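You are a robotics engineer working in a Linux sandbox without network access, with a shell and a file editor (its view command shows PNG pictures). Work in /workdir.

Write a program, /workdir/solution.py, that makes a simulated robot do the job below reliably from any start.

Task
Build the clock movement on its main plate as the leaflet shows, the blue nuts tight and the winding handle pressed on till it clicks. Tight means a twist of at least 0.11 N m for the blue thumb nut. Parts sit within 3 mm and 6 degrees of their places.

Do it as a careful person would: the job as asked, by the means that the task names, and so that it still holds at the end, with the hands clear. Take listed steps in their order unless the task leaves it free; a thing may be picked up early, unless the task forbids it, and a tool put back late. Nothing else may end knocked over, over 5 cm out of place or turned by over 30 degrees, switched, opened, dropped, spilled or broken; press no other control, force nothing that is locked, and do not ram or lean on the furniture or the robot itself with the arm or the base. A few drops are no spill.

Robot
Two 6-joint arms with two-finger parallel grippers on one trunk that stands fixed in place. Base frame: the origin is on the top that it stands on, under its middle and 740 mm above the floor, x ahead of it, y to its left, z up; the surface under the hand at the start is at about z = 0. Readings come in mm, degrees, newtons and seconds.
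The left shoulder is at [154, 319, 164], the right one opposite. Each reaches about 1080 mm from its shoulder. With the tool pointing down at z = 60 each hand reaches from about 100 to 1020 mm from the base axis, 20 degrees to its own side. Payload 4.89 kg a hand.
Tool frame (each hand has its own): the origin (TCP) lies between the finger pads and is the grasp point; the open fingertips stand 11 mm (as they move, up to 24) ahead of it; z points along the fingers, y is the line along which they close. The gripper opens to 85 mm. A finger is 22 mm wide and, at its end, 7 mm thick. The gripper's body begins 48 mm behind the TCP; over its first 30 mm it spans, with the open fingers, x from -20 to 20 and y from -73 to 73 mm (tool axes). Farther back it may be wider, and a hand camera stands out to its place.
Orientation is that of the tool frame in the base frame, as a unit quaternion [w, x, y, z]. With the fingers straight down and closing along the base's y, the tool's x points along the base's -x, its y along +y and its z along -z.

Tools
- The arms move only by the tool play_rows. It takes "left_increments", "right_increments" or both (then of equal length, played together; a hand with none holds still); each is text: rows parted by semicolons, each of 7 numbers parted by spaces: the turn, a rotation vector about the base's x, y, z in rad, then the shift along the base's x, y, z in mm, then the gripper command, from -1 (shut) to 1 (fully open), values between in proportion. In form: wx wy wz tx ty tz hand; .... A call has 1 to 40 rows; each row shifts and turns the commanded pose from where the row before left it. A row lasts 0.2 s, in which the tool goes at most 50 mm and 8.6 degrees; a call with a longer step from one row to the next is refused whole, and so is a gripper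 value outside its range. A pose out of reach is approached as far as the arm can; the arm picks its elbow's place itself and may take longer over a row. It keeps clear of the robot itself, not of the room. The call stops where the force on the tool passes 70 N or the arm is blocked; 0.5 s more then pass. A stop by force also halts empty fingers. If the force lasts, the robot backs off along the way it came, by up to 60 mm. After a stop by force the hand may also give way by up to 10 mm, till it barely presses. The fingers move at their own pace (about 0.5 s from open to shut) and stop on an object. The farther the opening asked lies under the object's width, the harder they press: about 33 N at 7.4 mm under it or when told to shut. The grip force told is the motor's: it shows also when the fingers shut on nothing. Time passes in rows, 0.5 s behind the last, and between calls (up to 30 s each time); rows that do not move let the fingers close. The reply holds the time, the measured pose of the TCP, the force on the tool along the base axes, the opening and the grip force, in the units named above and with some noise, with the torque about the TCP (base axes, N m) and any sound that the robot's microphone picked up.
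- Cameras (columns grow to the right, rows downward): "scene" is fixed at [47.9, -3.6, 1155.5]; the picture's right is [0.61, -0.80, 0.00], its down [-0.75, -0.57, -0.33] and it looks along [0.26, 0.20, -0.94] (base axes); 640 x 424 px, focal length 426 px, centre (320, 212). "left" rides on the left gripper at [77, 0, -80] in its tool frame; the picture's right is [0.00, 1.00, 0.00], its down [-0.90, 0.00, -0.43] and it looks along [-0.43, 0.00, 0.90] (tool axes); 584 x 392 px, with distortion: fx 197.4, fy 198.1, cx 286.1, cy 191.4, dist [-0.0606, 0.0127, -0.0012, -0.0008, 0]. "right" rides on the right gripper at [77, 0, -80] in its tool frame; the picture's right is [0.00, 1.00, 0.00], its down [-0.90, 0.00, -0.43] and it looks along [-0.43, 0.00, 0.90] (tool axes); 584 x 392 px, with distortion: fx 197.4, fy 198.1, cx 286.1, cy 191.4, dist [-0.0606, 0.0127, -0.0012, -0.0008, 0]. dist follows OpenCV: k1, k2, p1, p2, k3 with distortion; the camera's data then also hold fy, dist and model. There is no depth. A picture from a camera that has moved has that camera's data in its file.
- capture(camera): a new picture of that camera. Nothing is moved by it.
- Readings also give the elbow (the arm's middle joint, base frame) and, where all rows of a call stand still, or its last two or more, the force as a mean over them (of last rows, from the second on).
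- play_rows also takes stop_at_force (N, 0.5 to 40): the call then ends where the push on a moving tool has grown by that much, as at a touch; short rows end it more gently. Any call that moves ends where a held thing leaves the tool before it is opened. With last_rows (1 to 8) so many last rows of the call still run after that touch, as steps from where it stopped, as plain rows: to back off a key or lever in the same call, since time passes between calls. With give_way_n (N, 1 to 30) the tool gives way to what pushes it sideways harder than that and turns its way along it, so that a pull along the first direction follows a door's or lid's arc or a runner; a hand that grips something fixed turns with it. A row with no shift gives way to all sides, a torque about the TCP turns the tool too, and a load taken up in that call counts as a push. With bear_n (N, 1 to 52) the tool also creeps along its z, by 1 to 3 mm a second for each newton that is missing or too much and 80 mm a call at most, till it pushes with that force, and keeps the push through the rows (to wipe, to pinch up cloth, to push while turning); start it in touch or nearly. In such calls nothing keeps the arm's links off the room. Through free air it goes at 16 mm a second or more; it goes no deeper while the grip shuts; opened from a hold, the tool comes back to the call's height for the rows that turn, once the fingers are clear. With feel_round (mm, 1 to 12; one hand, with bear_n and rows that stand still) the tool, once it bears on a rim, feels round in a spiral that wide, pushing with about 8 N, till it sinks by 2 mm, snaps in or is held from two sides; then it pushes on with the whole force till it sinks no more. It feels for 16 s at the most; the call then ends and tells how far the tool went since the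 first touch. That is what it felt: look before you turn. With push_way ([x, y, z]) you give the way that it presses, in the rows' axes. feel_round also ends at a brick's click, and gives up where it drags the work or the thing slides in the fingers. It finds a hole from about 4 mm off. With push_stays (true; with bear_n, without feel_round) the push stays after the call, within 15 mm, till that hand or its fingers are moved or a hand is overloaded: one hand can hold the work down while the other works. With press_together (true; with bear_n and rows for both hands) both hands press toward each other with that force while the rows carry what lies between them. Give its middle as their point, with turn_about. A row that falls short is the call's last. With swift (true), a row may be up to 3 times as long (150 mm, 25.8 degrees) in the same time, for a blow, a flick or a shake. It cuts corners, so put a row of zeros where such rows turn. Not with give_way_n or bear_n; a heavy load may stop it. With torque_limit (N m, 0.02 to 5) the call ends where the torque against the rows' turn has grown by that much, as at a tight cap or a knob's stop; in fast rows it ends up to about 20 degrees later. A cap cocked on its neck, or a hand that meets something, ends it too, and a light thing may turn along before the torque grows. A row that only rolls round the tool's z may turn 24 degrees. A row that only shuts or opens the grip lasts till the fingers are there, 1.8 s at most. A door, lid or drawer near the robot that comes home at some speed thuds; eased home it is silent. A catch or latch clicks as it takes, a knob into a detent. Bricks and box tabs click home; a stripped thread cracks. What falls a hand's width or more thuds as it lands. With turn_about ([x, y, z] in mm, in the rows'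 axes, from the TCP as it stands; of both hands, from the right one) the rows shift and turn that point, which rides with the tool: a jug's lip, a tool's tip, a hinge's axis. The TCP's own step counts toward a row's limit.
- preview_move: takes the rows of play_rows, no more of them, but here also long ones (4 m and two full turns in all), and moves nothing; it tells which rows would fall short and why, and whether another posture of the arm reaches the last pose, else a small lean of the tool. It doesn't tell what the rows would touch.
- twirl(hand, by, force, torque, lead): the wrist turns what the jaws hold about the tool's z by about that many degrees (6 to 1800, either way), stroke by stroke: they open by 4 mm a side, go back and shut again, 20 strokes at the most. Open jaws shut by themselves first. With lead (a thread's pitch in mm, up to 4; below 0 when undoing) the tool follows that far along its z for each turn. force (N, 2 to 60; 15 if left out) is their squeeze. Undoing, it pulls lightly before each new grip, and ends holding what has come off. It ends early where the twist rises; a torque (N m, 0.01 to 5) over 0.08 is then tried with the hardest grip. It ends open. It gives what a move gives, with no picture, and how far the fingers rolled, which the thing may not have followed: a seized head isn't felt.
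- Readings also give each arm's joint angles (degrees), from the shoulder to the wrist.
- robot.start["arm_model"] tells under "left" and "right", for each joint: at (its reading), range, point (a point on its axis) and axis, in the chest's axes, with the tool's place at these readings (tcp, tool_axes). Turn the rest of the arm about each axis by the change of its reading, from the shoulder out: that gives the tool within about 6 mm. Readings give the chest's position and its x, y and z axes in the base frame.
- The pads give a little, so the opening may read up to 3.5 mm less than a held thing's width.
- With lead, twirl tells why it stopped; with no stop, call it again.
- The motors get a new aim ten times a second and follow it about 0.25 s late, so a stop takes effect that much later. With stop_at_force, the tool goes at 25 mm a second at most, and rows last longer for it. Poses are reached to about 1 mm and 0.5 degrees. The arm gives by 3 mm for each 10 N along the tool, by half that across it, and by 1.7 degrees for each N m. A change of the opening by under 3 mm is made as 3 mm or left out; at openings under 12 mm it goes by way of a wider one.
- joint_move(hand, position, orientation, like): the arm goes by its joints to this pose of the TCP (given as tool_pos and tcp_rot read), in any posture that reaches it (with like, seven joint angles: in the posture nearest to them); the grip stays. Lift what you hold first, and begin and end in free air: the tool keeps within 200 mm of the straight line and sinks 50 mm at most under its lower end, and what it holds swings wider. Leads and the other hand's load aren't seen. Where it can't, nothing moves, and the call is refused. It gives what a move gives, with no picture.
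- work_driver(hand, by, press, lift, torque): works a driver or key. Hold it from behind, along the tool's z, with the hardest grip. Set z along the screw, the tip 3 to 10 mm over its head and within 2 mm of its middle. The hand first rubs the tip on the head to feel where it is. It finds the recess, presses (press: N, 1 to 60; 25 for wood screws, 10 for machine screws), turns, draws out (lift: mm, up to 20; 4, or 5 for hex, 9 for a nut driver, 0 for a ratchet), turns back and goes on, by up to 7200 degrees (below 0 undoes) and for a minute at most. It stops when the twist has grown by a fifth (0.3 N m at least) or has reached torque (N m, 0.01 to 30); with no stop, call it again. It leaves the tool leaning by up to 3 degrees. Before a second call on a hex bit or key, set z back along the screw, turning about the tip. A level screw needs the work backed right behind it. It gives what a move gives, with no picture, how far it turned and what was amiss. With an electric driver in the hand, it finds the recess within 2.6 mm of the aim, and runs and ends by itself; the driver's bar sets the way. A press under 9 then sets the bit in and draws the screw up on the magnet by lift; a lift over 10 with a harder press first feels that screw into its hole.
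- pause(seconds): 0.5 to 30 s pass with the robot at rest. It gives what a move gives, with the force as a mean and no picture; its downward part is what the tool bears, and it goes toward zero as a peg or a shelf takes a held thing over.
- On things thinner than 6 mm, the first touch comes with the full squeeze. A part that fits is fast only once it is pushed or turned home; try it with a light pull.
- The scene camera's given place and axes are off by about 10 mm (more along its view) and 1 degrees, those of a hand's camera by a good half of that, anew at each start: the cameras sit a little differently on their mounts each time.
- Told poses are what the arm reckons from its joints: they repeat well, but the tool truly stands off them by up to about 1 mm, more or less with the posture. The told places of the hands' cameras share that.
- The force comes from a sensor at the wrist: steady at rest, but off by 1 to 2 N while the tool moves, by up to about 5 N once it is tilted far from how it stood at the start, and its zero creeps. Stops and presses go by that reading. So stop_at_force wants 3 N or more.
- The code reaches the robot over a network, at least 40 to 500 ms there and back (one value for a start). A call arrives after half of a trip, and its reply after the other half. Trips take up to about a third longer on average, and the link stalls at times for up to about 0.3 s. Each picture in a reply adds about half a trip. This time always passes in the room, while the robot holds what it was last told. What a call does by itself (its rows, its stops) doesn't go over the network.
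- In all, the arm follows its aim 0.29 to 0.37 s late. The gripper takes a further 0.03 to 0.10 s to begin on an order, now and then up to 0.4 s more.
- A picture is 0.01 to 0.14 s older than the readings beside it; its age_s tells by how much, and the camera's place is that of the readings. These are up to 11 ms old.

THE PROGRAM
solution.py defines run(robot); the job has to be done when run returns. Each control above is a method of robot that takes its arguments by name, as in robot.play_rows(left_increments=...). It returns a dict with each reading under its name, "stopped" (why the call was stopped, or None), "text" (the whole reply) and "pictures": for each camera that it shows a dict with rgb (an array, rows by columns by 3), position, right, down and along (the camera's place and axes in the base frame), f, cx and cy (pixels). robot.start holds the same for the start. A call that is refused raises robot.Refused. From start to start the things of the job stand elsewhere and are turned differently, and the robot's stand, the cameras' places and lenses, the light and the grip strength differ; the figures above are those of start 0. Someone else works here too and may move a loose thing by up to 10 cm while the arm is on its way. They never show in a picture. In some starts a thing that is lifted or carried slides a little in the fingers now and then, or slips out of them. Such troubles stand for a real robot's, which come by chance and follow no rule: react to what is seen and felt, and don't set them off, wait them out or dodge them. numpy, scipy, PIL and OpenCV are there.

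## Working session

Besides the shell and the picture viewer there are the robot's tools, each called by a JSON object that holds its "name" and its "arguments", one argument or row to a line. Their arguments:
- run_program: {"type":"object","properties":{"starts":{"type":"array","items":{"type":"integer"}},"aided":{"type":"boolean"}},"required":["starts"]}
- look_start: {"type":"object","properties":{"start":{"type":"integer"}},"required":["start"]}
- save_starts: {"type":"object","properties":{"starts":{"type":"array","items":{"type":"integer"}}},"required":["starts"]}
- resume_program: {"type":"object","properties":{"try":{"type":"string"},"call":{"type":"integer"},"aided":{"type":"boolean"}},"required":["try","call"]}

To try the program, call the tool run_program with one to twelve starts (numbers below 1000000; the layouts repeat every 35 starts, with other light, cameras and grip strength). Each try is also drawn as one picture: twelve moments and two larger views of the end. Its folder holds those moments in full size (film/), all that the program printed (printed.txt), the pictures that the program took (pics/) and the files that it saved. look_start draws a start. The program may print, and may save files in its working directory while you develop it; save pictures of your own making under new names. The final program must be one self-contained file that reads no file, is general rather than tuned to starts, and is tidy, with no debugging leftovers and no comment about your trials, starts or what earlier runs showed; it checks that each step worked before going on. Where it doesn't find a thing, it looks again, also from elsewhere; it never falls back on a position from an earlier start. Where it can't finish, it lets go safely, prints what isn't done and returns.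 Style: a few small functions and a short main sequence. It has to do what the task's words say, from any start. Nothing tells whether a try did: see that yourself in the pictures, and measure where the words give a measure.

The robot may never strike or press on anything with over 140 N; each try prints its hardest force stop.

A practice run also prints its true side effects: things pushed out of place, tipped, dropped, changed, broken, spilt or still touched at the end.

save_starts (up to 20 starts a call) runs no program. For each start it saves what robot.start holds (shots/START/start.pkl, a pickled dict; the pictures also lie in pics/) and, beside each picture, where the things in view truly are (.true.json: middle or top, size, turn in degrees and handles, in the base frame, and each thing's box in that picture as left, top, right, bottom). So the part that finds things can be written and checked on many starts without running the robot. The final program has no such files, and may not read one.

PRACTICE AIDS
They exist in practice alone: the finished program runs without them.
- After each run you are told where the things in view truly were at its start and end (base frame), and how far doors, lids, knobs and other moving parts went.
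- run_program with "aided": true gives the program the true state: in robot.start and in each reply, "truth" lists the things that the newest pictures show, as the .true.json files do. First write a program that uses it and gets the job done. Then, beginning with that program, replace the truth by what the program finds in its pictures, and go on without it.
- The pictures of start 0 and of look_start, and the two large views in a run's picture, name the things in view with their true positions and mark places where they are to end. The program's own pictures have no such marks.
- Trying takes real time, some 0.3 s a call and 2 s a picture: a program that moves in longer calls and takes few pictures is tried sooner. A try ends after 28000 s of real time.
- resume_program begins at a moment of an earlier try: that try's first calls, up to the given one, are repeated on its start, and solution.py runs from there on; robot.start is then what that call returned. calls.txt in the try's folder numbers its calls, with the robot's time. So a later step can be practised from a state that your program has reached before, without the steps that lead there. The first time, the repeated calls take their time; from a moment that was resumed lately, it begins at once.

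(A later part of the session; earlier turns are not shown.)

```bash
cd /workdir && cat src/35_vision.py src/37_search.py
```

```text
# ---------------------------------------------------------------- seeing

# Each material's shades: their weight, and mean and spread of log(R/G), log(B/G) and log(G / the bench's G).
SHADES = [(MAT, 1.5, (-0.185, -0.21, -0.1), (0.02, 0.025, 0.3)),
          (WOOD, 1.0, (0.2, -0.33, 0.05), (0.02, 0.03, 0.2)),
          (WOOD, 0.3, (0.28, -0.45, -0.3), (0.03, 0.045, 0.25)),
          (WOOD, 0.15, (0.08, -0.29, 0.15), (0.07, 0.03, 0.2)),
          (WOOD, 0.15, (0.16, -0.4, -0.6), (0.12, 0.09, 0.3)),
          (BRASS, 0.35, (0.2, -0.69, -0.1), (0.03, 0.06, 0.25)),
          (BRASS, 0.15, (0.41, -1.17, -0.5), (0.04, 0.12, 0.35)),
          (BRASS, 0.45, (0.19, -0.86, -0.5), (0.1, 0.16, 0.3)),
          (BRASS, 0.07, (0.05, -0.36, 0.3), (0.05, 0.18, 0.2)),
          (COPPER, 0.6, (0.38, -0.5, -0.35), (0.05, 0.06, 0.3)),
          (COPPER, 0.3, (0.24, -0.36, -0.2), (0.08, 0.07, 0.3)),
          (COPPER, 0.1, (0.02, -0.12, 0.4), (0.03, 0.09, 0.15)),
          (STEEL, 0.5, (0, -0.02, -0.1), (0.025, 0.03, 0.5)),
          (STEEL, 0.5, (0.08, -0.22, -0.6), (0.13, 0.14, 0.35)),
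          (BLUE, 0.5, (-0.47, 0.57, -0.9), (0.07, 0.06, 0.45)),
          (BLUE, 0.5, (-0.22, 0.33, -0.9), (0.17, 0.17, 0.45))]


class View:
    """A hand camera's picture. The hand's mount corrects the camera's told place."""

    def __init__(self, picture, hand):
        self.hand, self.tool, self.opening = hand, hand.pose, hand.width
        axes = np.array([picture["right"], picture["down"], picture["along"]], float).T
        self.told = Pose(picture["position"], Rotation.from_matrix(axes).as_matrix())
        self.focal = np.array([picture["f"], picture.get("fy", picture["f"])])
        self.centre = np.array([picture["cx"], picture["cy"]])
        self.lens = np.array(picture.get("dist", np.zeros(5)), float)
        self.rgb = np.array(picture["rgb"], np.uint8)
        self.size = np.array(self.rgb.shape[1::-1])

    @property
    def pose(self):
        return self.told @ self.hand.mount

    def project(self, points):
        q = self.pose.local(points)
        depth = np.maximum(q[..., 2], 1e-3)
        x, y = np.clip(q[..., 0] / depth, -2, 2), np.clip(q[..., 1] / depth, -2, 2)
        k1, k2, p1, p2, k3 = self.lens
        r2 = x * x + y * y
        gain = 1 + r2 * (k1 + r2 * (k2 + r2 * k3))
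        bent = [x * gain + 2 * p1 * x * y + p2 * (r2 + 2 * x * x), y * gain + 2 * p2 * x * y + p1 * (r2 + 2 * y * y)]
        return np.stack(bent, -1) * self.focal + self.centre

    def rays(self, pixels):
        matrix = np.r_[np.c_[np.diag(self.focal), self.centre], [[0, 0, 1]]]
        flat = cv2.undistortPointsIter(np.reshape(pixels, (-1, 1, 2)).astype(float), matrix, self.lens, None, None,
                                       (cv2.TERM_CRITERIA_COUNT, 12, 0))[:, 0]
        return (np.c_[flat, np.ones(len(flat))] @ self.pose.R.T).reshape(*np.shape(pixels)[:-1], 3)

    def holds(self, pixels, border=3):
        return ((pixels > border) & (pixels < self.size - 1 - border)).all(-1)

    def own_hand(self):
        return placed(gripper(self.opening)[:-2], self.tool)

    def slopes(self):
        """Gradients of brightness and of two colour differences, in hundredths."""
        mix = np.array([[0.33, 0.34, 0.33], [0.9, -0.9, 0], [0.45, 0.45, -0.9]], np.float32)
        image = cv2.GaussianBlur(np.float32(self.rgb) ** 0.7 @ mix.T, (0, 0), 0.6)
        return [np.int16(cv2.Scharr(image, -1, *order, scale=100 / 32)) for order in ((1, 0), (0, 1))]

    def contrast(self, pixels, normals):
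        dx, dy = (sample(slope, pixels, cv2.INTER_CUBIC) / 100 for slope in self.slopes)
        return np.linalg.norm(dx * normals[..., :1] + dy * normals[..., 1:], axis=-1)

    def chances(self):
        """The chance of each material at each pixel, in percent. The bench shows the camera's tint and exposure."""
        r, g, b = cv2.split(np.log(cv2.GaussianBlur(np.float32(self.rgb), (0, 0), 0.6) + 4))
        shades = np.dstack([r - g, b - g, g])
        errors = np.vstack([shades[g > 4] - np.float32(mean) for _, _, mean, _ in SHADES[:2]])
        errors = errors[np.abs(errors[:, :2]).max(1) < 0.1]
        shades = cv2.split(shades - (np.median(errors, axis=0) if len(errors) > 500 else np.float32([0, 0, 5])))
        density = np.full((6, *g.shape), 0.005, np.float32)
        for material, weight, mean, spread in SHADES:
            off = sum(np.square((shade - m) / s) for shade, m, s in zip(shades, mean, spread))
            density[material] += (1 + off / 8) ** -5.5 * float(weight / 14.4 / np.prod(spread))
        wood, mat = (cv2.blur(share, (41, 41)) for share in density[WOOD:] / density.sum(0))
        density[WOOD] *= np.clip(2.5 * wood / (wood + mat + 1e-3), 0.3, 1) ** 3
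        return np.uint8(np.dstack(100.5 * density / density.sum(0)))

    def evidence(self):
        """Log odds, in hundredths, for each material of the kit against the bench, where nothing explains it yet."""
        chances = np.float32(self.chances)
        return np.int16(100 * np.log((chances[..., :WOOD] + 10) / (chances[..., WOOD:].sum(-1, keepdims=True) + 10)))

    def silhouette(self, solids, grow):
        """The pixels that the solids cover, holes filled."""
        mask = np.zeros(self.rgb.shape[:2], np.uint8)
        for solid in solids:
            points = Solid(solid.pose, solid.half + grow, None, solid.is_round).skin(max(8, solid.half.max() / 8))
            seen = self.pose.local(points)
            points = points[(np.abs(seen[:, :2]) < (2.2, 1.6) * seen[:, 2:]).all(1)]
            if len(points):
                cv2.fillConvexPoly(mask, cv2.convexHull(np.int32(self.project(points).round())), 1)
        return mask > 0

    def explain(self, solids, grow=1.5):
        """Takes away the evidence that known things account for."""
        self.evidence[self.silhouette(solids, grow)] = 0

    def explain_grey(self, solids):
        """Lets grey count as background where these solids are, so that parts still show against them."""
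        mask = self.silhouette(solids, 2)
        self.evidence[mask] -= np.maximum(self.evidence[mask][:, [STEEL]], 0)


def sample(image, pixels, how=cv2.INTER_LINEAR):
    """The image at a 2-D array of pixel places."""
    return cv2.remap(image, np.float32(pixels), None, how)


def visible_edges(view, solids, screens=(), spacing=1.5):
    """Edge points of the solids that show in the view, with their pixels and normals in the picture."""
    eye = view.pose.p
    outlines = [solid.outline(eye, spacing) for solid in solids]
    points, tangents = (np.vstack(column) for column in zip(*outlines))
    owner = np.concatenate([np.full(len(own), i) for i, (own, _) in enumerate(outlines)])
    colour = np.array([solid.colour for solid in solids])[owner]
    pixels = view.project(points)
    shown = view.holds(pixels)
    for i, solid in enumerate(solids):
        shown &= solid.entry(eye, points - eye, -0.15) > 1
        shown &= (owner == i) | (colour != solid.colour) | (solid.distance(points + 0.3 * unit(points - eye)) > -0.05)
    for solid in (*view.own_hand, *screens):
        shown &= solid.entry(eye, points - eye, 0.8) > 1
    along = view.project(points + 0.1 * tangents) - pixels
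    return points[shown], pixels[shown], unit(along[shown, ::-1] * [1, -1])


def edge_offsets(view, pixels, normals, reach):
    """How far the picture's nearest strong edge lies from each point along its normal, and its weight."""
    steps = np.arange(-reach - 0.5, reach + 0.6, 0.5)
    profile = view.contrast(pixels[:, None] + steps[:, None] * normals[:, None], normals[:, None])
    before, here, after = profile[:, :-2], profile[:, 1:-1], profile[:, 2:]
    merit = (here > before) * (here >= after) * np.sqrt(here) * np.exp(-(steps[1:-1] / reach) ** 2)
    best = np.arange(len(pixels)), merit.argmax(1)
    before, here, after = before[best], here[best], after[best]
    fine = np.clip(0.25 * (after - before) / np.maximum(2 * here - before - after, 1e-6), -0.25, 0.25)
    return steps[1:-1][best[1]] + fine, (merit[best] > 0) * here ** 2 / (here ** 2 + 0.6)


def edge_equations(view, solids, origin, reach, screens, spacing):
    """Rows (effect of a pose step about origin), pixel offsets and weights for one view."""
    points, pixels, normals = visible_edges(view, solids, screens, spacing)
    if len(points) == 0:
        return np.zeros((0, 6)), np.zeros(0), np.zeros(0)
    pull = np.stack([((view.project(points + 0.1 * e) - pixels) * normals).sum(1) * 10 for e in np.eye(3)], 1)
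    return np.c_[pull, np.cross(points - origin, pull)], *edge_offsets(view, pixels, normals, reach)


def robust_step(rows, offsets, weights, reach, slack, strayed):
    """The step that best explains the offsets, while the total change stays near its slack."""
    step, prior = np.zeros(rows.shape[1]), 1 / np.square(slack)
    for scale in (reach, reach / 2, reach / 3.5, reach / 3.5):
        w = weights / (1 + ((offsets - rows @ step) / scale) ** 2) ** 2
        step = np.linalg.solve(rows.T * w @ rows + np.diag(prior), rows.T * w @ offsets - prior * strayed)
    return step


def fit_edges(shape, pose, views, slack, reaches=(4, 3, 2, 1.5, 1.5), screens=(), spacing=1.5):
    """Moves the shape onto the views' edges; slack is how freely (mm, rad), in the base's axes."""
    start = pose
    for reach in reaches:
        solids = placed(shape, pose)
        equations = [edge_equations(view, solids, pose.p, reach, screens, spacing) for view in views]
        rows, offsets, weights = (np.concatenate(column) for column in zip(*equations))
        pose = pose.nudged(robust_step(rows, offsets, weights, reach, slack, start.step_to(pose)))
    return pose


def edge_support(shape, pose, views, screens=(), spacing=1.5):
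    """The share of the shape's visible edges that the views bear out."""
    found = [edge_equations(view, placed(shape, pose), pose.p, 2, screens, spacing)[1:] for view in views]
    offsets, weights = (np.concatenate(column) for column in zip(*found))
    return float((weights * np.exp(-(offsets / 0.9) ** 2)).sum() / (len(offsets) + 5))


def picture_shift(view, solids, reach):
    """The pixel shift that lays the solids' edges best on the picture's."""
    _, pixels, normals = visible_edges(view, solids, spacing=3)
    shifts = np.array(list(itertools.product(range(-reach, reach + 1), repeat=2)))
    if len(pixels) == 0:
        return np.zeros(2)
    strength = view.contrast(pixels[::2, None] + shifts, normals[::2, None])
    return shifts[(strength / (strength + 2)).sum(0).argmax()]


def align(hand, plate, views, reaches):
    """Moves the camera's mount and the plate's pose together onto the edges; returns the latter."""
    slack = np.array([30, 30, 0.02, 0.004, 0.004, 0.2, 8, 8, 8, 0.02, 0.02, 0.02])
    for reach in reaches:
        solids, equations = placed(PLATE, plate), []
        for view in views:
            rows, offsets, weights = edge_equations(view, solids, view.pose.p, reach, (), 3)
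            if reach > 6:
                offsets = visible_edges(view, solids, spacing=3)[2] @ picture_shift(view, solids, reach)
                weights = np.full(len(offsets), 0.1)
            on_plate = np.c_[rows[:, :3], rows[:, 3:] + np.cross(view.pose.p - plate.p, rows[:, :3])]
            on_mount = -np.c_[rows[:, :3] @ view.told.R, rows[:, 3:] @ view.told.R]
            equations.append((np.c_[on_plate, on_mount], offsets, weights / 10))
        strayed = np.r_[0, 0, plate.p[2], Pose().step_to(Pose(R=swing(UP, plate.axis)))[3:], np.zeros(6)]
        step = robust_step(*(np.concatenate(column) for column in zip(*equations)), reach, slack, strayed)
        plate, hand.mount = plate.nudged(step[:6]), hand.mount.nudged(step[6:])
    return plate


def calibrate(hand, plate, views):
    """Finds the hand camera's true mount, and where the plate is for that hand; tells how well they fit."""
    found = []
    for depth in (0, -8, 8, -16, 16, -24, 24):
        hand.mount = Pose((0, 0, depth))
        pose = align(hand, plate, views, (18, 8, 5, 4, 3, 2, 2))
        found.append((edge_support(PLATE, pose, views, spacing=3), pose, hand.mount))
        if found[-1][0] > 0.58:
            break
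    _, pose, hand.mount = max(found, key=lambda item: item[0])
    hand.plate = align(hand, pose, views, (2, 2, 1.5, 1.5, 1.5))
    return edge_support(PLATE, hand.plate, views, spacing=3)


def ground_plan(view, points):
    """The likeliest material at a 2-D array of points; -1 where they are out of view."""
    pixels = view.project(points)
    materials = sample(np.uint8(view.chances.argmax(-1)), pixels, cv2.INTER_NEAREST)
    return np.where(view.holds(pixels), materials.astype(int), -1)


def spot_plate(view):
    """The plate's rough pose, as a grey oblong with the mat all round it, or None."""
    x, y = np.meshgrid(np.arange(-600, 600, 3), np.arange(-450, 450, 3))
    found = []
    for yaw in range(-120, -59, 3):
        ground = Pose((*view.pose.p[:2], 0), turn(UP, yaw))
        plan = ground_plan(view, ground(np.dstack([x, y, 0 * x + 12])))
        inner, whole, rim = (cv2.boxFilter(np.float32(plan == material), -1, size, normalize=False)
                             for material, size in ((STEEL, (75, 47)), (MAT, (75, 47)), (MAT, (85, 57))))
        merit = (inner - whole) / (75 * 47) + (rim - whole) / (85 * 57 - 75 * 47)
        best = np.unravel_index(merit.argmax(), merit.shape)
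        found.append((merit[best], Pose(ground((x[best], y[best], 0)), ground.R)))
    merit, pose = max(found, key=lambda item: item[0])
    return pose if merit > 1.15 else None
# ---------------------------------------------------------------- finding the parts

TILE, SLIDE, FAR = 24, 10, 220.0


def sphere(count):
    """Directions spread evenly, from the top down."""
    z, a = 1 - (2 * np.arange(count) + 1) / count, 2.39996 * np.arange(count)
    return np.c_[np.sqrt(1 - z * z) * np.cos(a), np.sqrt(1 - z * z) * np.sin(a), z]


class Kind:
    """A kind of part: its shape, the ways it may lie, and small pictures of it from any side."""

    def __init__(self, name):
        self.name, self.shape = name, SHAPES[name]
        self.skin = skin(self.shape, 2.5)
        self.is_flat, self.is_round = name in HOLES, name not in (*HOLES, "fork", "handle")
        self.middle = (self.skin.min(0) + self.skin.max(0)) / 2
        self.radius = np.linalg.norm(self.skin - self.middle, axis=1).max()
        self.step = 2 * self.radius / TILE
        self.colours = sorted({solid.colour for solid in self.shape} - {MIRROR})
        most = 0 if self.is_flat else {"pillar": 95, "nut": 180, "ratchet": 180}.get(name, 130)
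        axes = [UP] + [axis for axis in sphere(130 if self.is_round else 80) if 12 < angle(axis, UP) < most]
        spins = [0] if self.is_round else range(0, 180 if name == "handle" else 360, 8 if self.is_flat else 30)
        self.ways = np.array([swing(UP, axis) @ turn(UP, spin) for axis in axes for spin in spins])
        self.heights = -((self.skin - self.middle) @ self.ways[:, 2].T).min(0)

    @functools.cache
    def tile(self, key):
        """How much of each cell each colour covers, with the part's z and x axes along these in the camera's axes."""
        axes = frame(key[:3], key[3:] or (0.3, 0.91, 0.1))
        u, v = np.meshgrid(*[(np.arange(2 * TILE) - TILE + 0.5) * self.step / 2] * 2)
        colours = paint(self.shape, self.middle - FAR * axes[2], np.dstack([u, v, 0 * u + FAR]) @ axes)
        return np.uint8([(colours == colour).reshape(TILE, 2, TILE, 2).sum((1, 3)) for colour in self.colours]).ravel()

    def tiles(self, camera, ways):
        seen = camera.T @ ways
        keys = seen[..., 2] if self.is_round else np.c_[seen[..., 2], seen[..., 0]]
        keys = np.round(keys * (7 if self.is_round or self.is_flat else 3)).astype(int)
        return np.float32([self.tile(tuple(key)) for key in keys.tolist()]) / 4


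KINDS = {name: Kind(name) for name in SHAPES}


def paint(solids, eye, rays):
    """The colour that each ray meets first; -1 for none."""
    nearest, colours = np.inf, -1
    for solid in solids:
        depth = solid.entry(eye, rays)
        nearest, colours = np.minimum(nearest, depth), np.where(depth < nearest, solid.colour, colours)
    return colours


def window(view, centre, count, step):
    """A camera turned to the centre, a square of points that faces it there, and the evidence at these."""
    camera = Pose(view.pose.p, frame(centre - view.pose.p, UP))
    u, v = np.meshgrid(*[(np.arange(count) - count / 2 + 0.5) * step] * 2)
    points = centre + np.dstack([u, v]) @ camera.R[:, :2].T
    return camera, points, sample(view.evidence, view.project(points)) / np.float32(100)


def best_views(views, point, screens, count=6):
    """The nearest views, from different places, in which nothing hides the point."""
    chosen = []
    for view in sorted(views, key=lambda view: np.linalg.norm(view.pose.p - point)):
        eye = view.pose.p
        if (len(chosen) < count and view.pose.local(point)[2] > 30 and view.holds(view.project(point), 12)
                and all(np.linalg.norm(eye - other.pose.p) > 25 for other in chosen)
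                and all(solid.entry(eye, point - eye, 1) > 1 for solid in (*view.own_hand, *screens))):
            chosen.append(view)
    return chosen


def guesses(kind, place, floors, views):
    """Poses near the place in which the kind's colours agree with the views, each with its score, best first."""
    shifts = np.array(list(itertools.product(range(-6, 7), range(-6, 7)))) * kind.step
    middles = np.array([(*(place[:2] + shift), floor) for shift in shifts for floor in floors], np.float32)
    middles = middles + np.float32(kind.heights[:, None, None] * UP)
    centre, total = np.r_[place[:2], np.mean(floors) + kind.heights.mean()], 0
    for view in views:
        camera, _, evidence = window(view, centre, 2 * (TILE + 2 * SLIDE), kind.step / 2)
        evidence = cv2.resize(evidence, None, fx=0.5, fy=0.5, interpolation=cv2.INTER_AREA)[..., kind.colours]
        cuts = np.lib.stride_tricks.sliding_window_view(evidence, (TILE, TILE), (0, 1))
        scores = kind.tiles(camera.R, kind.ways) @ cuts.reshape((2 * SLIDE + 1) ** 2, -1).T
        seen = np.float32(middles - camera.p) @ np.float32(camera.R)
        cells = seen[..., :2] / seen[..., 2:] * np.linalg.norm(centre - camera.p) / kind.step
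        cells = np.clip(cells + SLIDE + 0.5, 0, 2 * SLIDE).astype(int)
        total = total + np.take_along_axis(scores, cells[..., 1] * (2 * SLIDE + 1) + cells[..., 0], 1)
    scores, spots = total.max(1) * kind.step ** 2 / len(views), total.argmax(1)
    for i in np.argsort(-scores):
        yield scores[i], Pose(middles[i, spots[i]] - kind.ways[i] @ kind.middle, kind.ways[i])


class Part:
    """A part of the kit where it is believed to be."""

    def __init__(self, kind, pose):
        self.kind, self.pose = kind, pose
        self.score = self.purity = self.support = 0.0

    @property
    def solids(self):
        return placed(self.kind.shape, self.pose)

    @property
    def middle(self):
        return self.pose(self.kind.middle)

    @property
    def bottom(self):
        return self.pose(self.kind.skin)[:, 2].min()

    def judge(self, views, screens):
        """Notes the evidence that the part accounts for, in all and per area, and how well its edges agree."""
        kind, solids, score, area = self.kind, self.solids, 0.0, 50
        for view in views:
            camera, points, evidence = window(view, self.middle, 64, kind.radius / 30)
            colours = paint(solids, camera.p, points - camera.p)
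            found = np.take_along_axis(evidence, colours[..., None], 2)[colours >= 0]
            score, area = score + found.sum(), area + np.count_nonzero(found)
        self.score, self.purity = score * (kind.radius / 30) ** 2 / len(views), score / area
        self.support = edge_support(kind.shape, self.pose, views, screens)
        return self

    @property
    def merit(self):
        return self.score * self.support * (1.15 if self.is_upright else 1 if self.pose.tilt < 125 else 0.85)

    @property
    def is_upright(self):
        return self.pose.tilt < 1

    def fit(self, views, screens, reaches=(4, 3, 2, 1.5, 1.5)):
        """Lays the part on the views' edges, and stands it upright where it nearly is."""
        kind = self.kind
        shape, pose = placed(kind.shape, Pose(-kind.middle)), Pose(self.middle, self.pose.R)
        pose = fit_edges(shape, pose, views, (6, 6, 4, 0.25, 0.25, 0.25), reaches, screens)
        if pose.tilt < (1.5 if kind.is_flat else 110 / kind.radius):
            pose = Pose(pose.p, swing(pose.axis, UP) @ pose.R)
            pose = fit_edges(shape, pose, views, (3, 3, 3, 1e-5, 1e-5, 0.2), (2, 1.5), screens)
        self.pose = pose @ Pose(-kind.middle)
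        return self.judge(views, screens)


def distinct(kind, scored, count):
    """The first of the guesses that differ clearly in their turn, and the first upright one."""
    chosen, columns = [], slice(2 if kind.is_round else 0, 3)
    for score, pose in scored:
        if len(chosen) < count and all((pose.R * other.R)[:, columns].sum(0).min() < 0.8 for _, other in chosen):
            chosen.append((score, pose))
        elif pose.axis[2] == 1 and all(other.axis[2] < 1 for _, other in chosen):
            chosen.insert(1, (score, pose))
    return chosen


def identify(kinds, place, floors, views, screens):
    """The part of one of these kinds that the views most likely show near the place, or None."""
    options = {kind: distinct(kind, guesses(kind, place, (*floors, 18) if kind.is_flat else floors, views),
                              30 if kind.name == "nut" else 6) for kind in kinds}
    firsts = sorted(((score, kind, pose) for kind in kinds for score, pose in options[kind][:2] if score > 40),
                    key=lambda trial: -trial[0])
    parts = [Part(kind, pose).fit(views, screens) for score, kind, pose in firsts[:4] if score > 0.5 * firsts[0][0]]
    best = max(parts, key=lambda part: part.merit, default=None)
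    if best and best.support > 0.25 and not (best.is_upright and best.support > 0.52):
        parts += [Part(best.kind, pose).fit(views, screens) for _, pose in options[best.kind][1:]]
        best = max(parts, key=lambda part: part.merit).fit(views, screens)
    return best


def hot_spots(views, grid):
    """Places over the grid of floor points where the views agree on something unexplained, strongest first."""
    total, count = np.zeros((2, 4, *grid.shape[:2]), np.float32)
    for view in views:
        strongest = np.float32(view.evidence.max(-1))
        heat, known = (cv2.GaussianBlur(image, (0, 0), 2.5)
                       for image in (np.maximum(strongest, 0) / 230, np.float32(strongest != 0)))
        for level, height in enumerate((6, 16, 27, 38)):
            points = grid + height * UP
            pixels, weight = view.project(points), np.exp(-np.sum((points - view.pose.p) ** 2, -1) / 300 ** 2)
            total[level] += weight * sample(heat, pixels)
            count[level] += weight * sample(known, pixels)
    heat = total / (count + 0.25)
    top = heat.max(0)
    rows, columns = np.nonzero((top == ndimage.maximum_filter(top, 7)) & (top > 0.2))
    spots = grid[rows, columns] + np.take((6, 16, 27, 38), heat.argmax(0)[rows, columns])[:, None] * UP
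    return list(spots[np.argsort(-top[rows, columns])])


def discover(wanted, views, grid, screens):
    """Those of the wanted kinds (a list with repeats) that the views show over the grid."""
    wanted, found = list(wanted), []
    for least in (0.48, 0.36):
        candidates = []
        for spot in hot_spots(views, grid)[:14 + 2 * len(wanted)] if wanted else ():
            sure = [solid for part, _ in candidates if part.support > 0.5 for solid in part.solids]
            near = best_views(views, spot, screens)
            if len(near) > 1 and not (sure and distance(sure, spot) < 12):
                part = identify(set(wanted), spot, (0, 7), near, screens)
                candidates += [(part, near)] if part else []
        for part, near in sorted(candidates, key=lambda item: -item[0].merit):
            part.judge(near, screens)
            if part.kind in wanted and part.support > least and part.purity > 0.4 and part.score > 70:
                wanted.remove(part.kind)
                found.append(part)
                for view in views:
                    view.explain(part.solids)
    return found
```

```bash
cd /workdir && cat src/40_arm.py src/50_cell.py && cat sv.py det.py fake.py solution.py
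```

```text
# ---------------------------------------------------------------- the arms

UPPER_ARM, FOREARM, WRIST_LINK, HAND_LENGTH = 425.0, 392.0, 100.0, 242.0
SHOULDER_OFFSET, WRIST_OFFSET = 138.0, 134.0
RAISED, PARKED = (20, 380, 880, 90, 90, 0), (90, 280, 935, 90, 90, 0)


class Linkage:
    """One arm's geometry. A posture is (azimuth, wrist radius, wrist height, pitch, lean, roll)."""

    def __init__(self, start, side):
        self.foot = np.add(start["arm_model"][side]["point"][0], start["chest position"])
        self.mirror = np.array([1.0, -np.sign(self.foot[1]), 1.0])

    def plane(self, azimuth):
        return heading(azimuth) * self.mirror, heading(azimuth + 90) * self.mirror

    def posture(self, tool):
        wrist = tool.p - HAND_LENGTH * tool.axis - self.foot
        x, y, z = (wrist * self.mirror)
        radius = np.sqrt(max(x * x + y * y - WRIST_OFFSET ** 2, 0))
        azimuth = np.degrees(np.arctan2(y, x) - np.arctan2(WRIST_OFFSET, radius))
        out, side = self.plane(azimuth)
        pitch = np.degrees(np.arctan2(tool.axis @ out, -tool.axis[2]))
        link = np.cos(np.radians(pitch)) * out + np.sin(np.radians(pitch)) * UP
        roll = np.degrees(np.arctan2(tool.R[:, 1] @ link, -tool.R[:, 0] @ link))
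        return np.array([azimuth, radius, z + self.foot[2], 90 - pitch, angle(tool.axis, side), roll])

    def tool(self, posture):
        azimuth, radius, height, pitch, lean, roll = posture
        out, side = self.plane(azimuth)
        pitch, lean, roll = np.radians([pitch, lean, roll])
        link = np.sin(pitch) * out + np.cos(pitch) * UP
        z = np.cos(lean) * side + np.sin(lean) * (np.cos(pitch) * out - np.sin(pitch) * UP)
        x = -np.cos(roll) * link + np.sin(roll) * np.cross(z, -link)
        wrist = self.foot + radius * out + WRIST_OFFSET * side + (height - self.foot[2]) * UP
        return Pose(wrist + HAND_LENGTH * z, np.c_[x, np.cross(z, x), z])

    def links(self, posture):
        """Balls (x, y, z, radius) that cover the arm, or None where the posture is out of reach."""
        azimuth, radius, height, pitch, lean, roll = posture
        out, side = self.plane(azimuth)
        r = radius - WRIST_LINK * np.sin(np.radians(pitch))
        h = height - self.foot[2] - WRIST_LINK * np.cos(np.radians(pitch))
        bend = (r * r + h * h - UPPER_ARM ** 2 - FOREARM ** 2) / (2 * UPPER_ARM * FOREARM)
        if not -0.94 < bend < 0.97 or abs(roll) > 168 or radius < 180 or abs(azimuth) > 165 or not 25 < lean < 155:
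            return None
        bend = np.arccos(bend)
        lift = np.arctan2(r, h) - np.arctan2(FOREARM * np.sin(bend), UPPER_ARM + FOREARM * np.cos(bend))
        elbow = self.foot + UPPER_ARM * (np.sin(lift) * out + np.cos(lift) * UP)
        knuckle = self.foot + r * out + h * UP
        tool = self.tool(posture)
        wrist = tool.p - HAND_LENGTH * tool.axis
        chain = [(self.foot + SHOULDER_OFFSET * side, 62), (elbow + SHOULDER_OFFSET * side, 62), (elbow, 62),
                 (knuckle, 45), (knuckle + WRIST_OFFSET * side, 55), (wrist, 55), (tool.p - 120 * tool.axis, 45)]
        return np.vstack([np.linspace(np.r_[a], np.r_[b], 6) for a, b in zip(chain, chain[1:])])

    def arc(self, start, goal):
        """Tool poses from start to goal, swinging round the arm's foot."""
        a, b = self.posture(start), self.posture(goal)
        count = 1
        while True:
            poses = [self.tool(posture) for posture in np.linspace(a, b, count + 1)]
            for pose, z in zip(poses, np.linspace(start.p[2], goal.p[2], count + 1)):
                pose.p[2] = z
            steps = np.array([p.step_to(q) for p, q in zip(poses, poses[1:])])
            excess = max(np.linalg.norm(steps[:, :3], axis=1).max() / 49, np.linalg.norm(steps[:, 3:], axis=1).max() / 0.147)
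            if excess <= 1:
                return poses
            count = max(count + 1, int(count * excess))


def row_text(steps, grip):
    return "; ".join(" ".join(f"{v:.5f}" for v in (*step[3:], *step[:3], grip)) for step in steps)


class Hand:
    """One arm with its gripper and camera."""

    def __init__(self, robot, side):
        self.robot, self.side = robot, side
        self.linkage = Linkage(robot.start, side)
        self.reply = robot.start
        self.opening = 85.0
        self.mount = Pose()
        self.plate = None

    def reading(self, name):
        return np.array(self.reply[f"{self.side}_{name}"])

    @property
    def pose(self):
        w, x, y, z = self.reading("tcp_rot")
        return Pose(self.reading("tool_pos"), Rotation.from_quat([x, y, z, w]).as_matrix())

    @property
    def width(self):
        return float(self.reading("grip_width"))

    def play(self, steps, **options):
        """Plays the steps; tells whether something stopped them."""
        for i in range(0, len(steps), 40):
            rows = {f"{self.side}_increments": row_text(steps[i:i + 40], self.opening / 42.5 - 1)}
            self.reply = self.robot.play_rows(**rows, **options)
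            if self.reply["stopped"]:
                return True
        return False

    def allows(self, poses):
        """Whether the arm can go through these poses without meeting the robot."""
        poses = [poses[i] for i in np.unique(np.linspace(0, len(poses) - 1, 41).round().astype(int))]
        rows = row_text([a.step_to(b) for a, b in zip(poses, poses[1:])], self.opening / 42.5 - 1)
        try:
            return "every row is in reach" in self.robot.preview_move(**{f"{self.side}_increments": rows})["text"]
        except self.robot.Refused:
            return False

    def look(self):
        return View(self.robot.capture(camera=self.side)["pictures"][self.side], self)

    def follow(self, poses, rest=1, **options):
        return self.play([a.step_to(b) for a, b in zip(poses, poses[1:])] + [np.zeros(6)] * rest, **options)

    def slide(self, goal, pace=45.0, **options):
        return self.follow(line(self.pose, goal, pace), **options)

    def grip(self, opening):
        self.opening = opening
        self.play([np.zeros(6)] * 2)


def line(start, goal, pace=45.0):
    step = start.step_to(goal)
    count = int(max(1, np.ceil(np.linalg.norm(step[:3]) / pace), np.ceil(np.linalg.norm(step[3:]) / 0.147)))
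    return [start.nudged(step * k / count) for k in range(count + 1)]
# ---------------------------------------------------------------- getting about

TRAVEL = 170.0
STAND = [drum(106, 0, 40), block((-50, 50), (-30, 30), (40, 105)),
         bar((-20, 0, 100), (-140, 0, 1000), 44, 44, normal=unit((15, 0, 2)))]


def furniture(plate):
    """The two walls, the neighbouring kit, the bench's edge and the leaflets, which stand fixed round the plate."""
    easel = Pose((0, 238, 0), turn((1, 0, 0), 60))
    leaflets = placed([block(span, (0, 300), (-150, 0)) for span in ((-240, 240), (-900, -420))], easel)
    return placed([block((628, 1500), (-1500, 1500), (0, 2000)), block((-1500, 1500), (436, 1500), (0, 2000)),
                   block((-1000, -425), (-120, 230), (0, 100)), block((-600, 600), (-900, -308), (-2, 0)),
                   *leaflets], plate)


@functools.cache
def hand_skin(opening):
    """Points on the fingers' ends, and sparser ones on the rest of the hand."""
    solids = gripper(opening)
    return skin(solids[:4], 2.5), skin(solids[4:], 7)


def gap(points, solids, most=15.0):
    """The least distance from the points to the solids, up to most."""
    middle = points.mean(0)
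    reach = np.linalg.norm(points - middle, axis=1).max() + most
    return min([most] + [solid.distance(points).min() for solid in solids if solid.distance(middle) < reach])


def raised(pose, height=TRAVEL):
    return pose + UP * max(0.0, height - pose.p[2])


def viewpoints(target, height, yaw, tilt=0.0):
    """Tool poses from which the camera sees the target, those nearest to the wish first."""
    choices = itertools.product(range(-180, 180, 20), (0, -0.5, 0.5, -1, 1, -1.6, 1.6), (0, 25, 60, 110, 180))
    for swerve, aside, extra in sorted(choices, key=lambda c: abs(c[0]) / 50 + abs(c[1]) * 1.5 + c[2] / 50):
        axes = turn(UP, yaw + swerve) @ turn((0, 1, 0), -tilt) @ DOWN
        far = height + extra
        yield Pose(target + axes @ (0.4 * (far + 80) - 77, aside * far, -far), axes)


class Cell:
    """Both hands, of which one works while the other is parked, and all they must keep clear of."""

    def __init__(self, robot):
        self.hands = Hand(robot, "left"), Hand(robot, "right")
        self.hand = self.hands[1]
        self.body = STAND + [drum(156, 0, 235, at=hand.linkage.foot[:2]) for hand in self.hands]
        self.furniture, self.fixed, self.parts = [], [], []

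    def park(self):
        if not all(self.go(self.hand.linkage.tool(posture)) for posture in (RAISED, PARKED)):
            raise Trouble(f"the {self.hand.side} arm could not be parked")

    def use(self, hand):
        if hand is not self.hand:
            self.park()
            self.hand = hand

    def by_ease(self, point):
        """The hands, the one that works more easily at this point first."""
        return sorted(self.hands, key=lambda hand: abs(np.linalg.norm((point - hand.linkage.foot)[:2]) - 540))

    def obstacles(self, but=None):
        return self.fixed + [solid for part in self.parts if part is not but for solid in part.solids]

    def arm_fits(self, hand, tool, obstacles=()):
        links = hand.linkage.links(hand.linkage.posture(tool))
        if links is None:
            return False
        low = links[links[:, 2] - links[:, 3] < 100]
        return (all((solid.distance(links[:, :3]) > links[:, 3] + 12).all() for solid in self.furniture)
                and all((solid.distance(low[:, :3]) > low[:, 3] + 5).all() for solid in obstacles if len(low))
                and (low[:, 2] > low[:, 3] + 15).all())

    def clearance(self, hand, tool, opening, obstacles):
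        """How far the hand stays from everything at this pose; negative where the arm cannot be there."""
        if not self.arm_fits(hand, tool, obstacles):
            return -1.0
        fingers, rest = (tool(points) for points in hand_skin(round(opening)))
        solids = obstacles + self.furniture + self.body
        return min(gap(fingers, solids), gap(rest, solids, 19) - 4)

    def route(self, goal, onward=()):
        """Poses that lead up, over and down to the goal, from where the onward ones can follow; or None."""
        hand = self.hand
        start, end = raised(hand.pose), raised(goal)
        azimuth, radius, *_, roll = (hand.linkage.posture(start) + hand.linkage.posture(end)) / 2
        detours = [hand.linkage.tool((min(azimuth, most), max(radius, 400), height, 90, 90, roll))
                   for most in (35, 10) for height in (450, 600, 800)]
        for stops in [(start, end)] + [(start, detour, end) for detour in detours]:
            across = [pose for a, b in zip(stops, stops[1:]) for pose in hand.linkage.arc(a, b)[1:]]
            poses = [*line(hand.pose, start), start, *across, *line(end, goal)]
            if all(self.arm_fits(hand, pose) for pose in across) and hand.allows([*poses, *onward]):
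                return poses
        return None

    def go(self, goal, onward=()):
        """Moves there if there is a way; tells whether there was."""
        poses = self.route(goal, onward)
        if poses and (self.hand.follow(poses) or np.linalg.norm(self.hand.pose.p - goal.p) > 6):
            raise Trouble(f"the way was cut short: {self.hand.reply['stopped']}")
        return poses is not None

    def look_at(self, target, height, yaw, tilt=0.0):
        """A list with one picture of the target, empty if the working hand finds no viewpoint."""
        hand, obstacles = self.hand, self.obstacles()
        free = (pose for pose in viewpoints(target, height, yaw, tilt)
                if self.clearance(hand, pose, max(hand.opening, hand.width), obstacles) > 12)
        return [hand.look()] if any(self.go(pose) for pose in itertools.islice(free, 8)) else []


def find_plate(cell):
    cell.use(cell.hands[0])
    for x, y, yaw in ((260, -100, 0), (330, 50, 180), (300, -280, 90), (300, 250, 0)):
        for view in cell.look_at(np.array([x + 70.0, y, 0]), 320, yaw):
            plate = spot_plate(view)
            if plate:
                cell.furniture, cell.fixed = furniture(plate), placed(PLATE, plate)
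                return plate
    raise Trouble("the main plate was not found")


def measure_plate(cell, hand, plate):
    """Calibrates the hand's camera on the plate, and notes where that hand finds the plate."""
    cell.use(hand)
    views = []
    for x, y, yaw, tilt in ((-45, 0, -80, 0), (0, 0, -30, 25), (45, 10, 0, 0), (-45, -10, 30, 0),
                            (45, 0, 80, 0), (0, 0, 120, 25), (0, 0, 170, 0)):
        views += cell.look_at(plate((x, y, 26)), 100, yaw, tilt)
    if len(views) < 4 or calibrate(hand, plate, views) < 0.45:
        raise Trouble(f"the {hand.side} camera could not be set on the main plate")
    cell.furniture, cell.fixed = furniture(hand.plate), placed(PLATE, hand.plate)
    return views


def survey_views(cell, hand):
    """Pictures of those stretches of the bench that lie handier for this hand than for the other."""
    views = []
    for row, y in enumerate((-170, 10, 180)):
        for column, x in enumerate((-330, -200, -70, 70, 240)[::1 if row % 2 else -1]):
            target = hand.plate((x, y, 0))
            if cell.by_ease(target)[0] is hand:
                views += cell.look_at(target, 140, (0, 90, 170, -90)[(column + 2 * row) % 4])
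    return views


def close_views(cell, target):
    return [view for yaw in (-110, 0, 110) for view in cell.look_at(target, 65, yaw)]
"""load survey data"""
from dv import *
def load(n):
    f=sorted(glob.glob(f'runs/*_start{n}/survey.pkl'))[-1]; d=pickle.load(open(f,'rb')); H={}
    for s,(a,b,c,e) in d['hands'].items():
        h=fakehand(); h.mount=Pose(a,b); h.plate=Pose(c,e); h.side=s; H[s]=h
    V=[]
    for cam,pic,p,R,w,tag in d['log']:
        h=H[cam]; h.pose=Pose(p,R); h.width=w; v=View(pic,h); v.tag=tag; V.append(v)
    return types.SimpleNamespace(views=V,hands=H,truth=d['truth'],start=d['start'],plate=H['left'].plate)
KIND={'mainspring barrel':'barrel','centre wheel':'centre','third wheel':'third','fourth wheel':'fourth','escape wheel':'escape','pallet fork':'fork','balance wheel':'balance','ratchet wheel':'ratchet','barrel bridge':'barrel bridge','train bridge':'train bridge','brass pillar':'pillar','blue thumb nut':'nut','winding handle':'handle'}
def things(d): return [(KIND[t['name']],t) for t in d.truth if t['name'] in KIND]
def pool(f,xs):
    from multiprocessing import Pool
    cv2.setNumThreads(1)
    with Pool(2) as p:
        yield from p.imap(f,xs)
def depthmap(v,solids,grow=0.):
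    D=np.full(v.rgb.shape[:2],np.inf,np.float32); L=np.full(D.shape,-1)
    if not hasattr(v,'allrays'): v.allrays=v.rays(np.dstack(np.meshgrid(np.arange(584),np.arange(392)))).astype(np.float32)
    for s in solids:
        c=s.pose((s.half+grow)*np.array(list(itertools.product((-1,1),repeat=3))))
        if (v.pose.local(c)[:,2]<20).any(): w=np.s_[:,:]
        else:
            px=v.project(c); a=np.clip(px.min(0).astype(int)-6,0,v.size); b=np.clip(px.max(0).astype(int)+7,0,v.size); w=np.s_[a[1]:b[1],a[0]:b[0]]
            if (b<=a).any(): continue
        e=s.entry(v.pose.p,v.allrays[w],grow); m=e<D[w]; D[w][m]=e[m]; L[w][m]=-2 if s.colour is None else s.colour
    return D,L
BODY=STAND+[drum(156,0,235,at=(60,y)) for y in(420,-420)]
def evim(v):
    e=v.evidence/230.; col=np.array([[0,220,255],[0,0,255],[255,255,255],[255,80,0]],float)
    m=e.max(-1,keepdims=True); return np.uint8(np.clip(np.where(m>0,60+col[e.argmax(-1)]*m*.8,60+60*m),0,255))
from sv import *
import time,sys,collections
def prep(d):
    V=[v for v in d.views if v.tag in('cal','survey')]
    P=placed(PLATE,d.plate)
    Fu=furniture(d.plate)
    for v in V:
        v.explain_grey([s for s in P if s.colour==STEEL]+Fu[-2:]); v.explain([s for s in P if s.colour!=STEEL]+v.own_hand+Fu[:-2]+BODY,2.5)
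    return V,P[1:3]+BODY
ALL=[KINDS[k] for k in SHAPES for _ in range(4 if k in('nut','pillar') else 1)]
def one(n):
    d=load(n); t=time.time(); V,scr=prep(d)
    x,y=np.meshgrid(np.arange(-420,360,3),np.arange(-305,252,3)); grid=d.plate(np.dstack([x,y,0*x])); grid[...,2]=0
    F=discover(ALL,V,grid,scr); out=[]
    miss=collections.Counter(k.name for k in ALL)-collections.Counter(p.kind.name for p in F)
    used=set()
    for k,tt in things(d):
        c=np.array(tt['centre']); P=[p for p in F if p.kind.name==k]
        if not P: continue
        p=min(P,key=lambda p:np.linalg.norm(p.middle-c)); e=np.linalg.norm(p.middle-c); tl=p.pose.tilt if k!='pillar' else min(p.pose.tilt,180-p.pose.tilt); used.add(id(p))
        if e>(2.5 if p.kind.is_round else 9) or abs(tl-tt['tilt'])>6: out.append('%s@%d,%d e%.1f t%d/%d su%.2f'%(k,*c[:2],e,tl,tt['tilt'],p.support))
    ex=['%s t%d %.2f'%(p.kind.name,p.pose.tilt,p.support) for p in F if id(p) not in used and (not p.is_upright or p.support<.5)]
    pickle.dump([(p.kind.name,p.pose.p,p.pose.R,p.support,p.purity,p.score) for p in F],open(f'v/det{n}.pkl','wb'))
    return '%d %ds minsu %.2f minp %.1f MISS %s BAD %s X %s'%(n,time.time()-t,min(p.support for p in F),min(p.purity for p in F),dict(miss),out,ex)
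if __name__=='__main__':
    for r in pool(one,[int(a) for a in sys.argv[1:]] or range(35)): print(r,flush=True)
"""kinematic stand-in for the robot (offline planning tests)"""
import pickle,numpy as np
from core import *
class Fake:
    class Refused(Exception): pass
    def __init__(s,start):
        s.start=start; s.state={k:v for k,v in start.items() if k.startswith(('left_','right_'))}; s.lk={h:Linkage(start,h) for h in('left','right')}
        s.rows=0; s.previews=0; s.trace=[]
    def pose(s,h):
        w,x,y,z=s.state[h+'_tcp_rot']; return Pose(s.state[h+'_tool_pos'],Rotation.from_quat([x,y,z,w]).as_matrix())
    def steps(s,k):
        h='left' if 'left_increments' in k else 'right'
        r=np.array([[float(v) for v in t.split()] for t in k[h+'_increments'].split(';')]); p=s.pose(h); out=[]
        for v in r: p=p.nudged(np.r_[v[3:6],v[:3]]); out.append(p)
        return h,out,r[-1,6]
    def play_rows(s,**k):
        h,ps,g=s.steps(k); p=ps[-1]; s.rows+=len(ps); s.trace+=[(h,q) for q in ps]
        s.state[h+'_tool_pos']=list(p.p); s.state[h+'_tcp_rot']=list(np.roll(Rotation.from_matrix(p.R).as_quat(),1)); s.state[h+'_grip_width']=(g+1)*42.5
        return dict(s.state,stopped=None)
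    def preview_move(s,**k):
        h,ps,g=s.steps(k); s.previews+=1; o='left' if h=='right' else 'right'
        for p in ps:
            w=p.p-242*p.axis
            if s.lk[h].links(s.lk[h].posture(p)) is None: return dict(text='reach')
            if p.p[2]<300 and (np.linalg.norm((p.p-s.lk[h].foot)[:2])<224 and p.axis[2]<-.95 or np.linalg.norm((p.p-s.lk[o].foot)[:2])<140 or np.linalg.norm(p.p[:2])<100): return dict(text='guard')
        return dict(text='every row is in reach')
    def capture(s,camera):
        return dict(pictures={camera:s.start['pictures'][camera]})
def start(n): return pickle.load(open(f'shots/{n}/start.pkl','rb'))
import sys,time,pickle,types; sys.path.insert(0,'/workdir')
from core import *
np.set_printoptions(precision=2,suppress=True,linewidth=200)
def run(robot):
    t0=time.time(); truth={}
    log=[]; tag=['find']
    class Rec:
        def __getattr__(s,n): return getattr(robot,n)
        def capture(s,camera):
            r=robot.capture(camera=camera); h=cell.hand
            log.append((camera,r['pictures'][camera],h.pose.p,h.pose.R,h.width,tag[0]))
            for t in r.get('truth',[]): truth[t['name'],tuple(np.round(np.array(t['centre'])/6))]=t
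            return r
    cell=Cell(Rec()); L,R=cell.hands; out=[]
    try:
        plate=find_plate(cell)
        for h in (L,R):
            tag[0]='cal'; v=measure_plate(cell,h,plate); plate=h.plate
            out.append((h.plate.p.round(1).tolist(),round(edge_support(PLATE,h.plate,v,spacing=3),2),len(v)))
            tag[0]='survey'; survey_views(cell,h)
        things=[t for t in truth.values() if 'leaflet' not in t['name'] and 'plate' not in t['name']]
        cell.parts=[types.SimpleNamespace(solids=[drum(50,0,52,at=t['centre'][:2])]) for t in things if 'bridge' not in t['name']]
        odd=[t for t in things if t['tilt']>8]
        odd.sort(key=lambda t:cell.by_ease(np.array(t['centre']))[0] is L)
        for t in odd:
            cell.use(cell.by_ease(np.array(t['centre']))[0]); tag[0]='close %s %d %d'%(t['name'],*t['centre'][:2])
            close_views(cell,np.array(t['centre'],float))
        print(out,len(things),int(time.time()-t0))
    finally:
        pickle.dump(dict(log=log,truth=list(truth.values()),start=robot.start,hands={h.side:(h.mount.p,h.mount.R,h.plate.p,h.plate.R) for h in cell.hands if h.plate}),open('survey.pkl','wb'))
```

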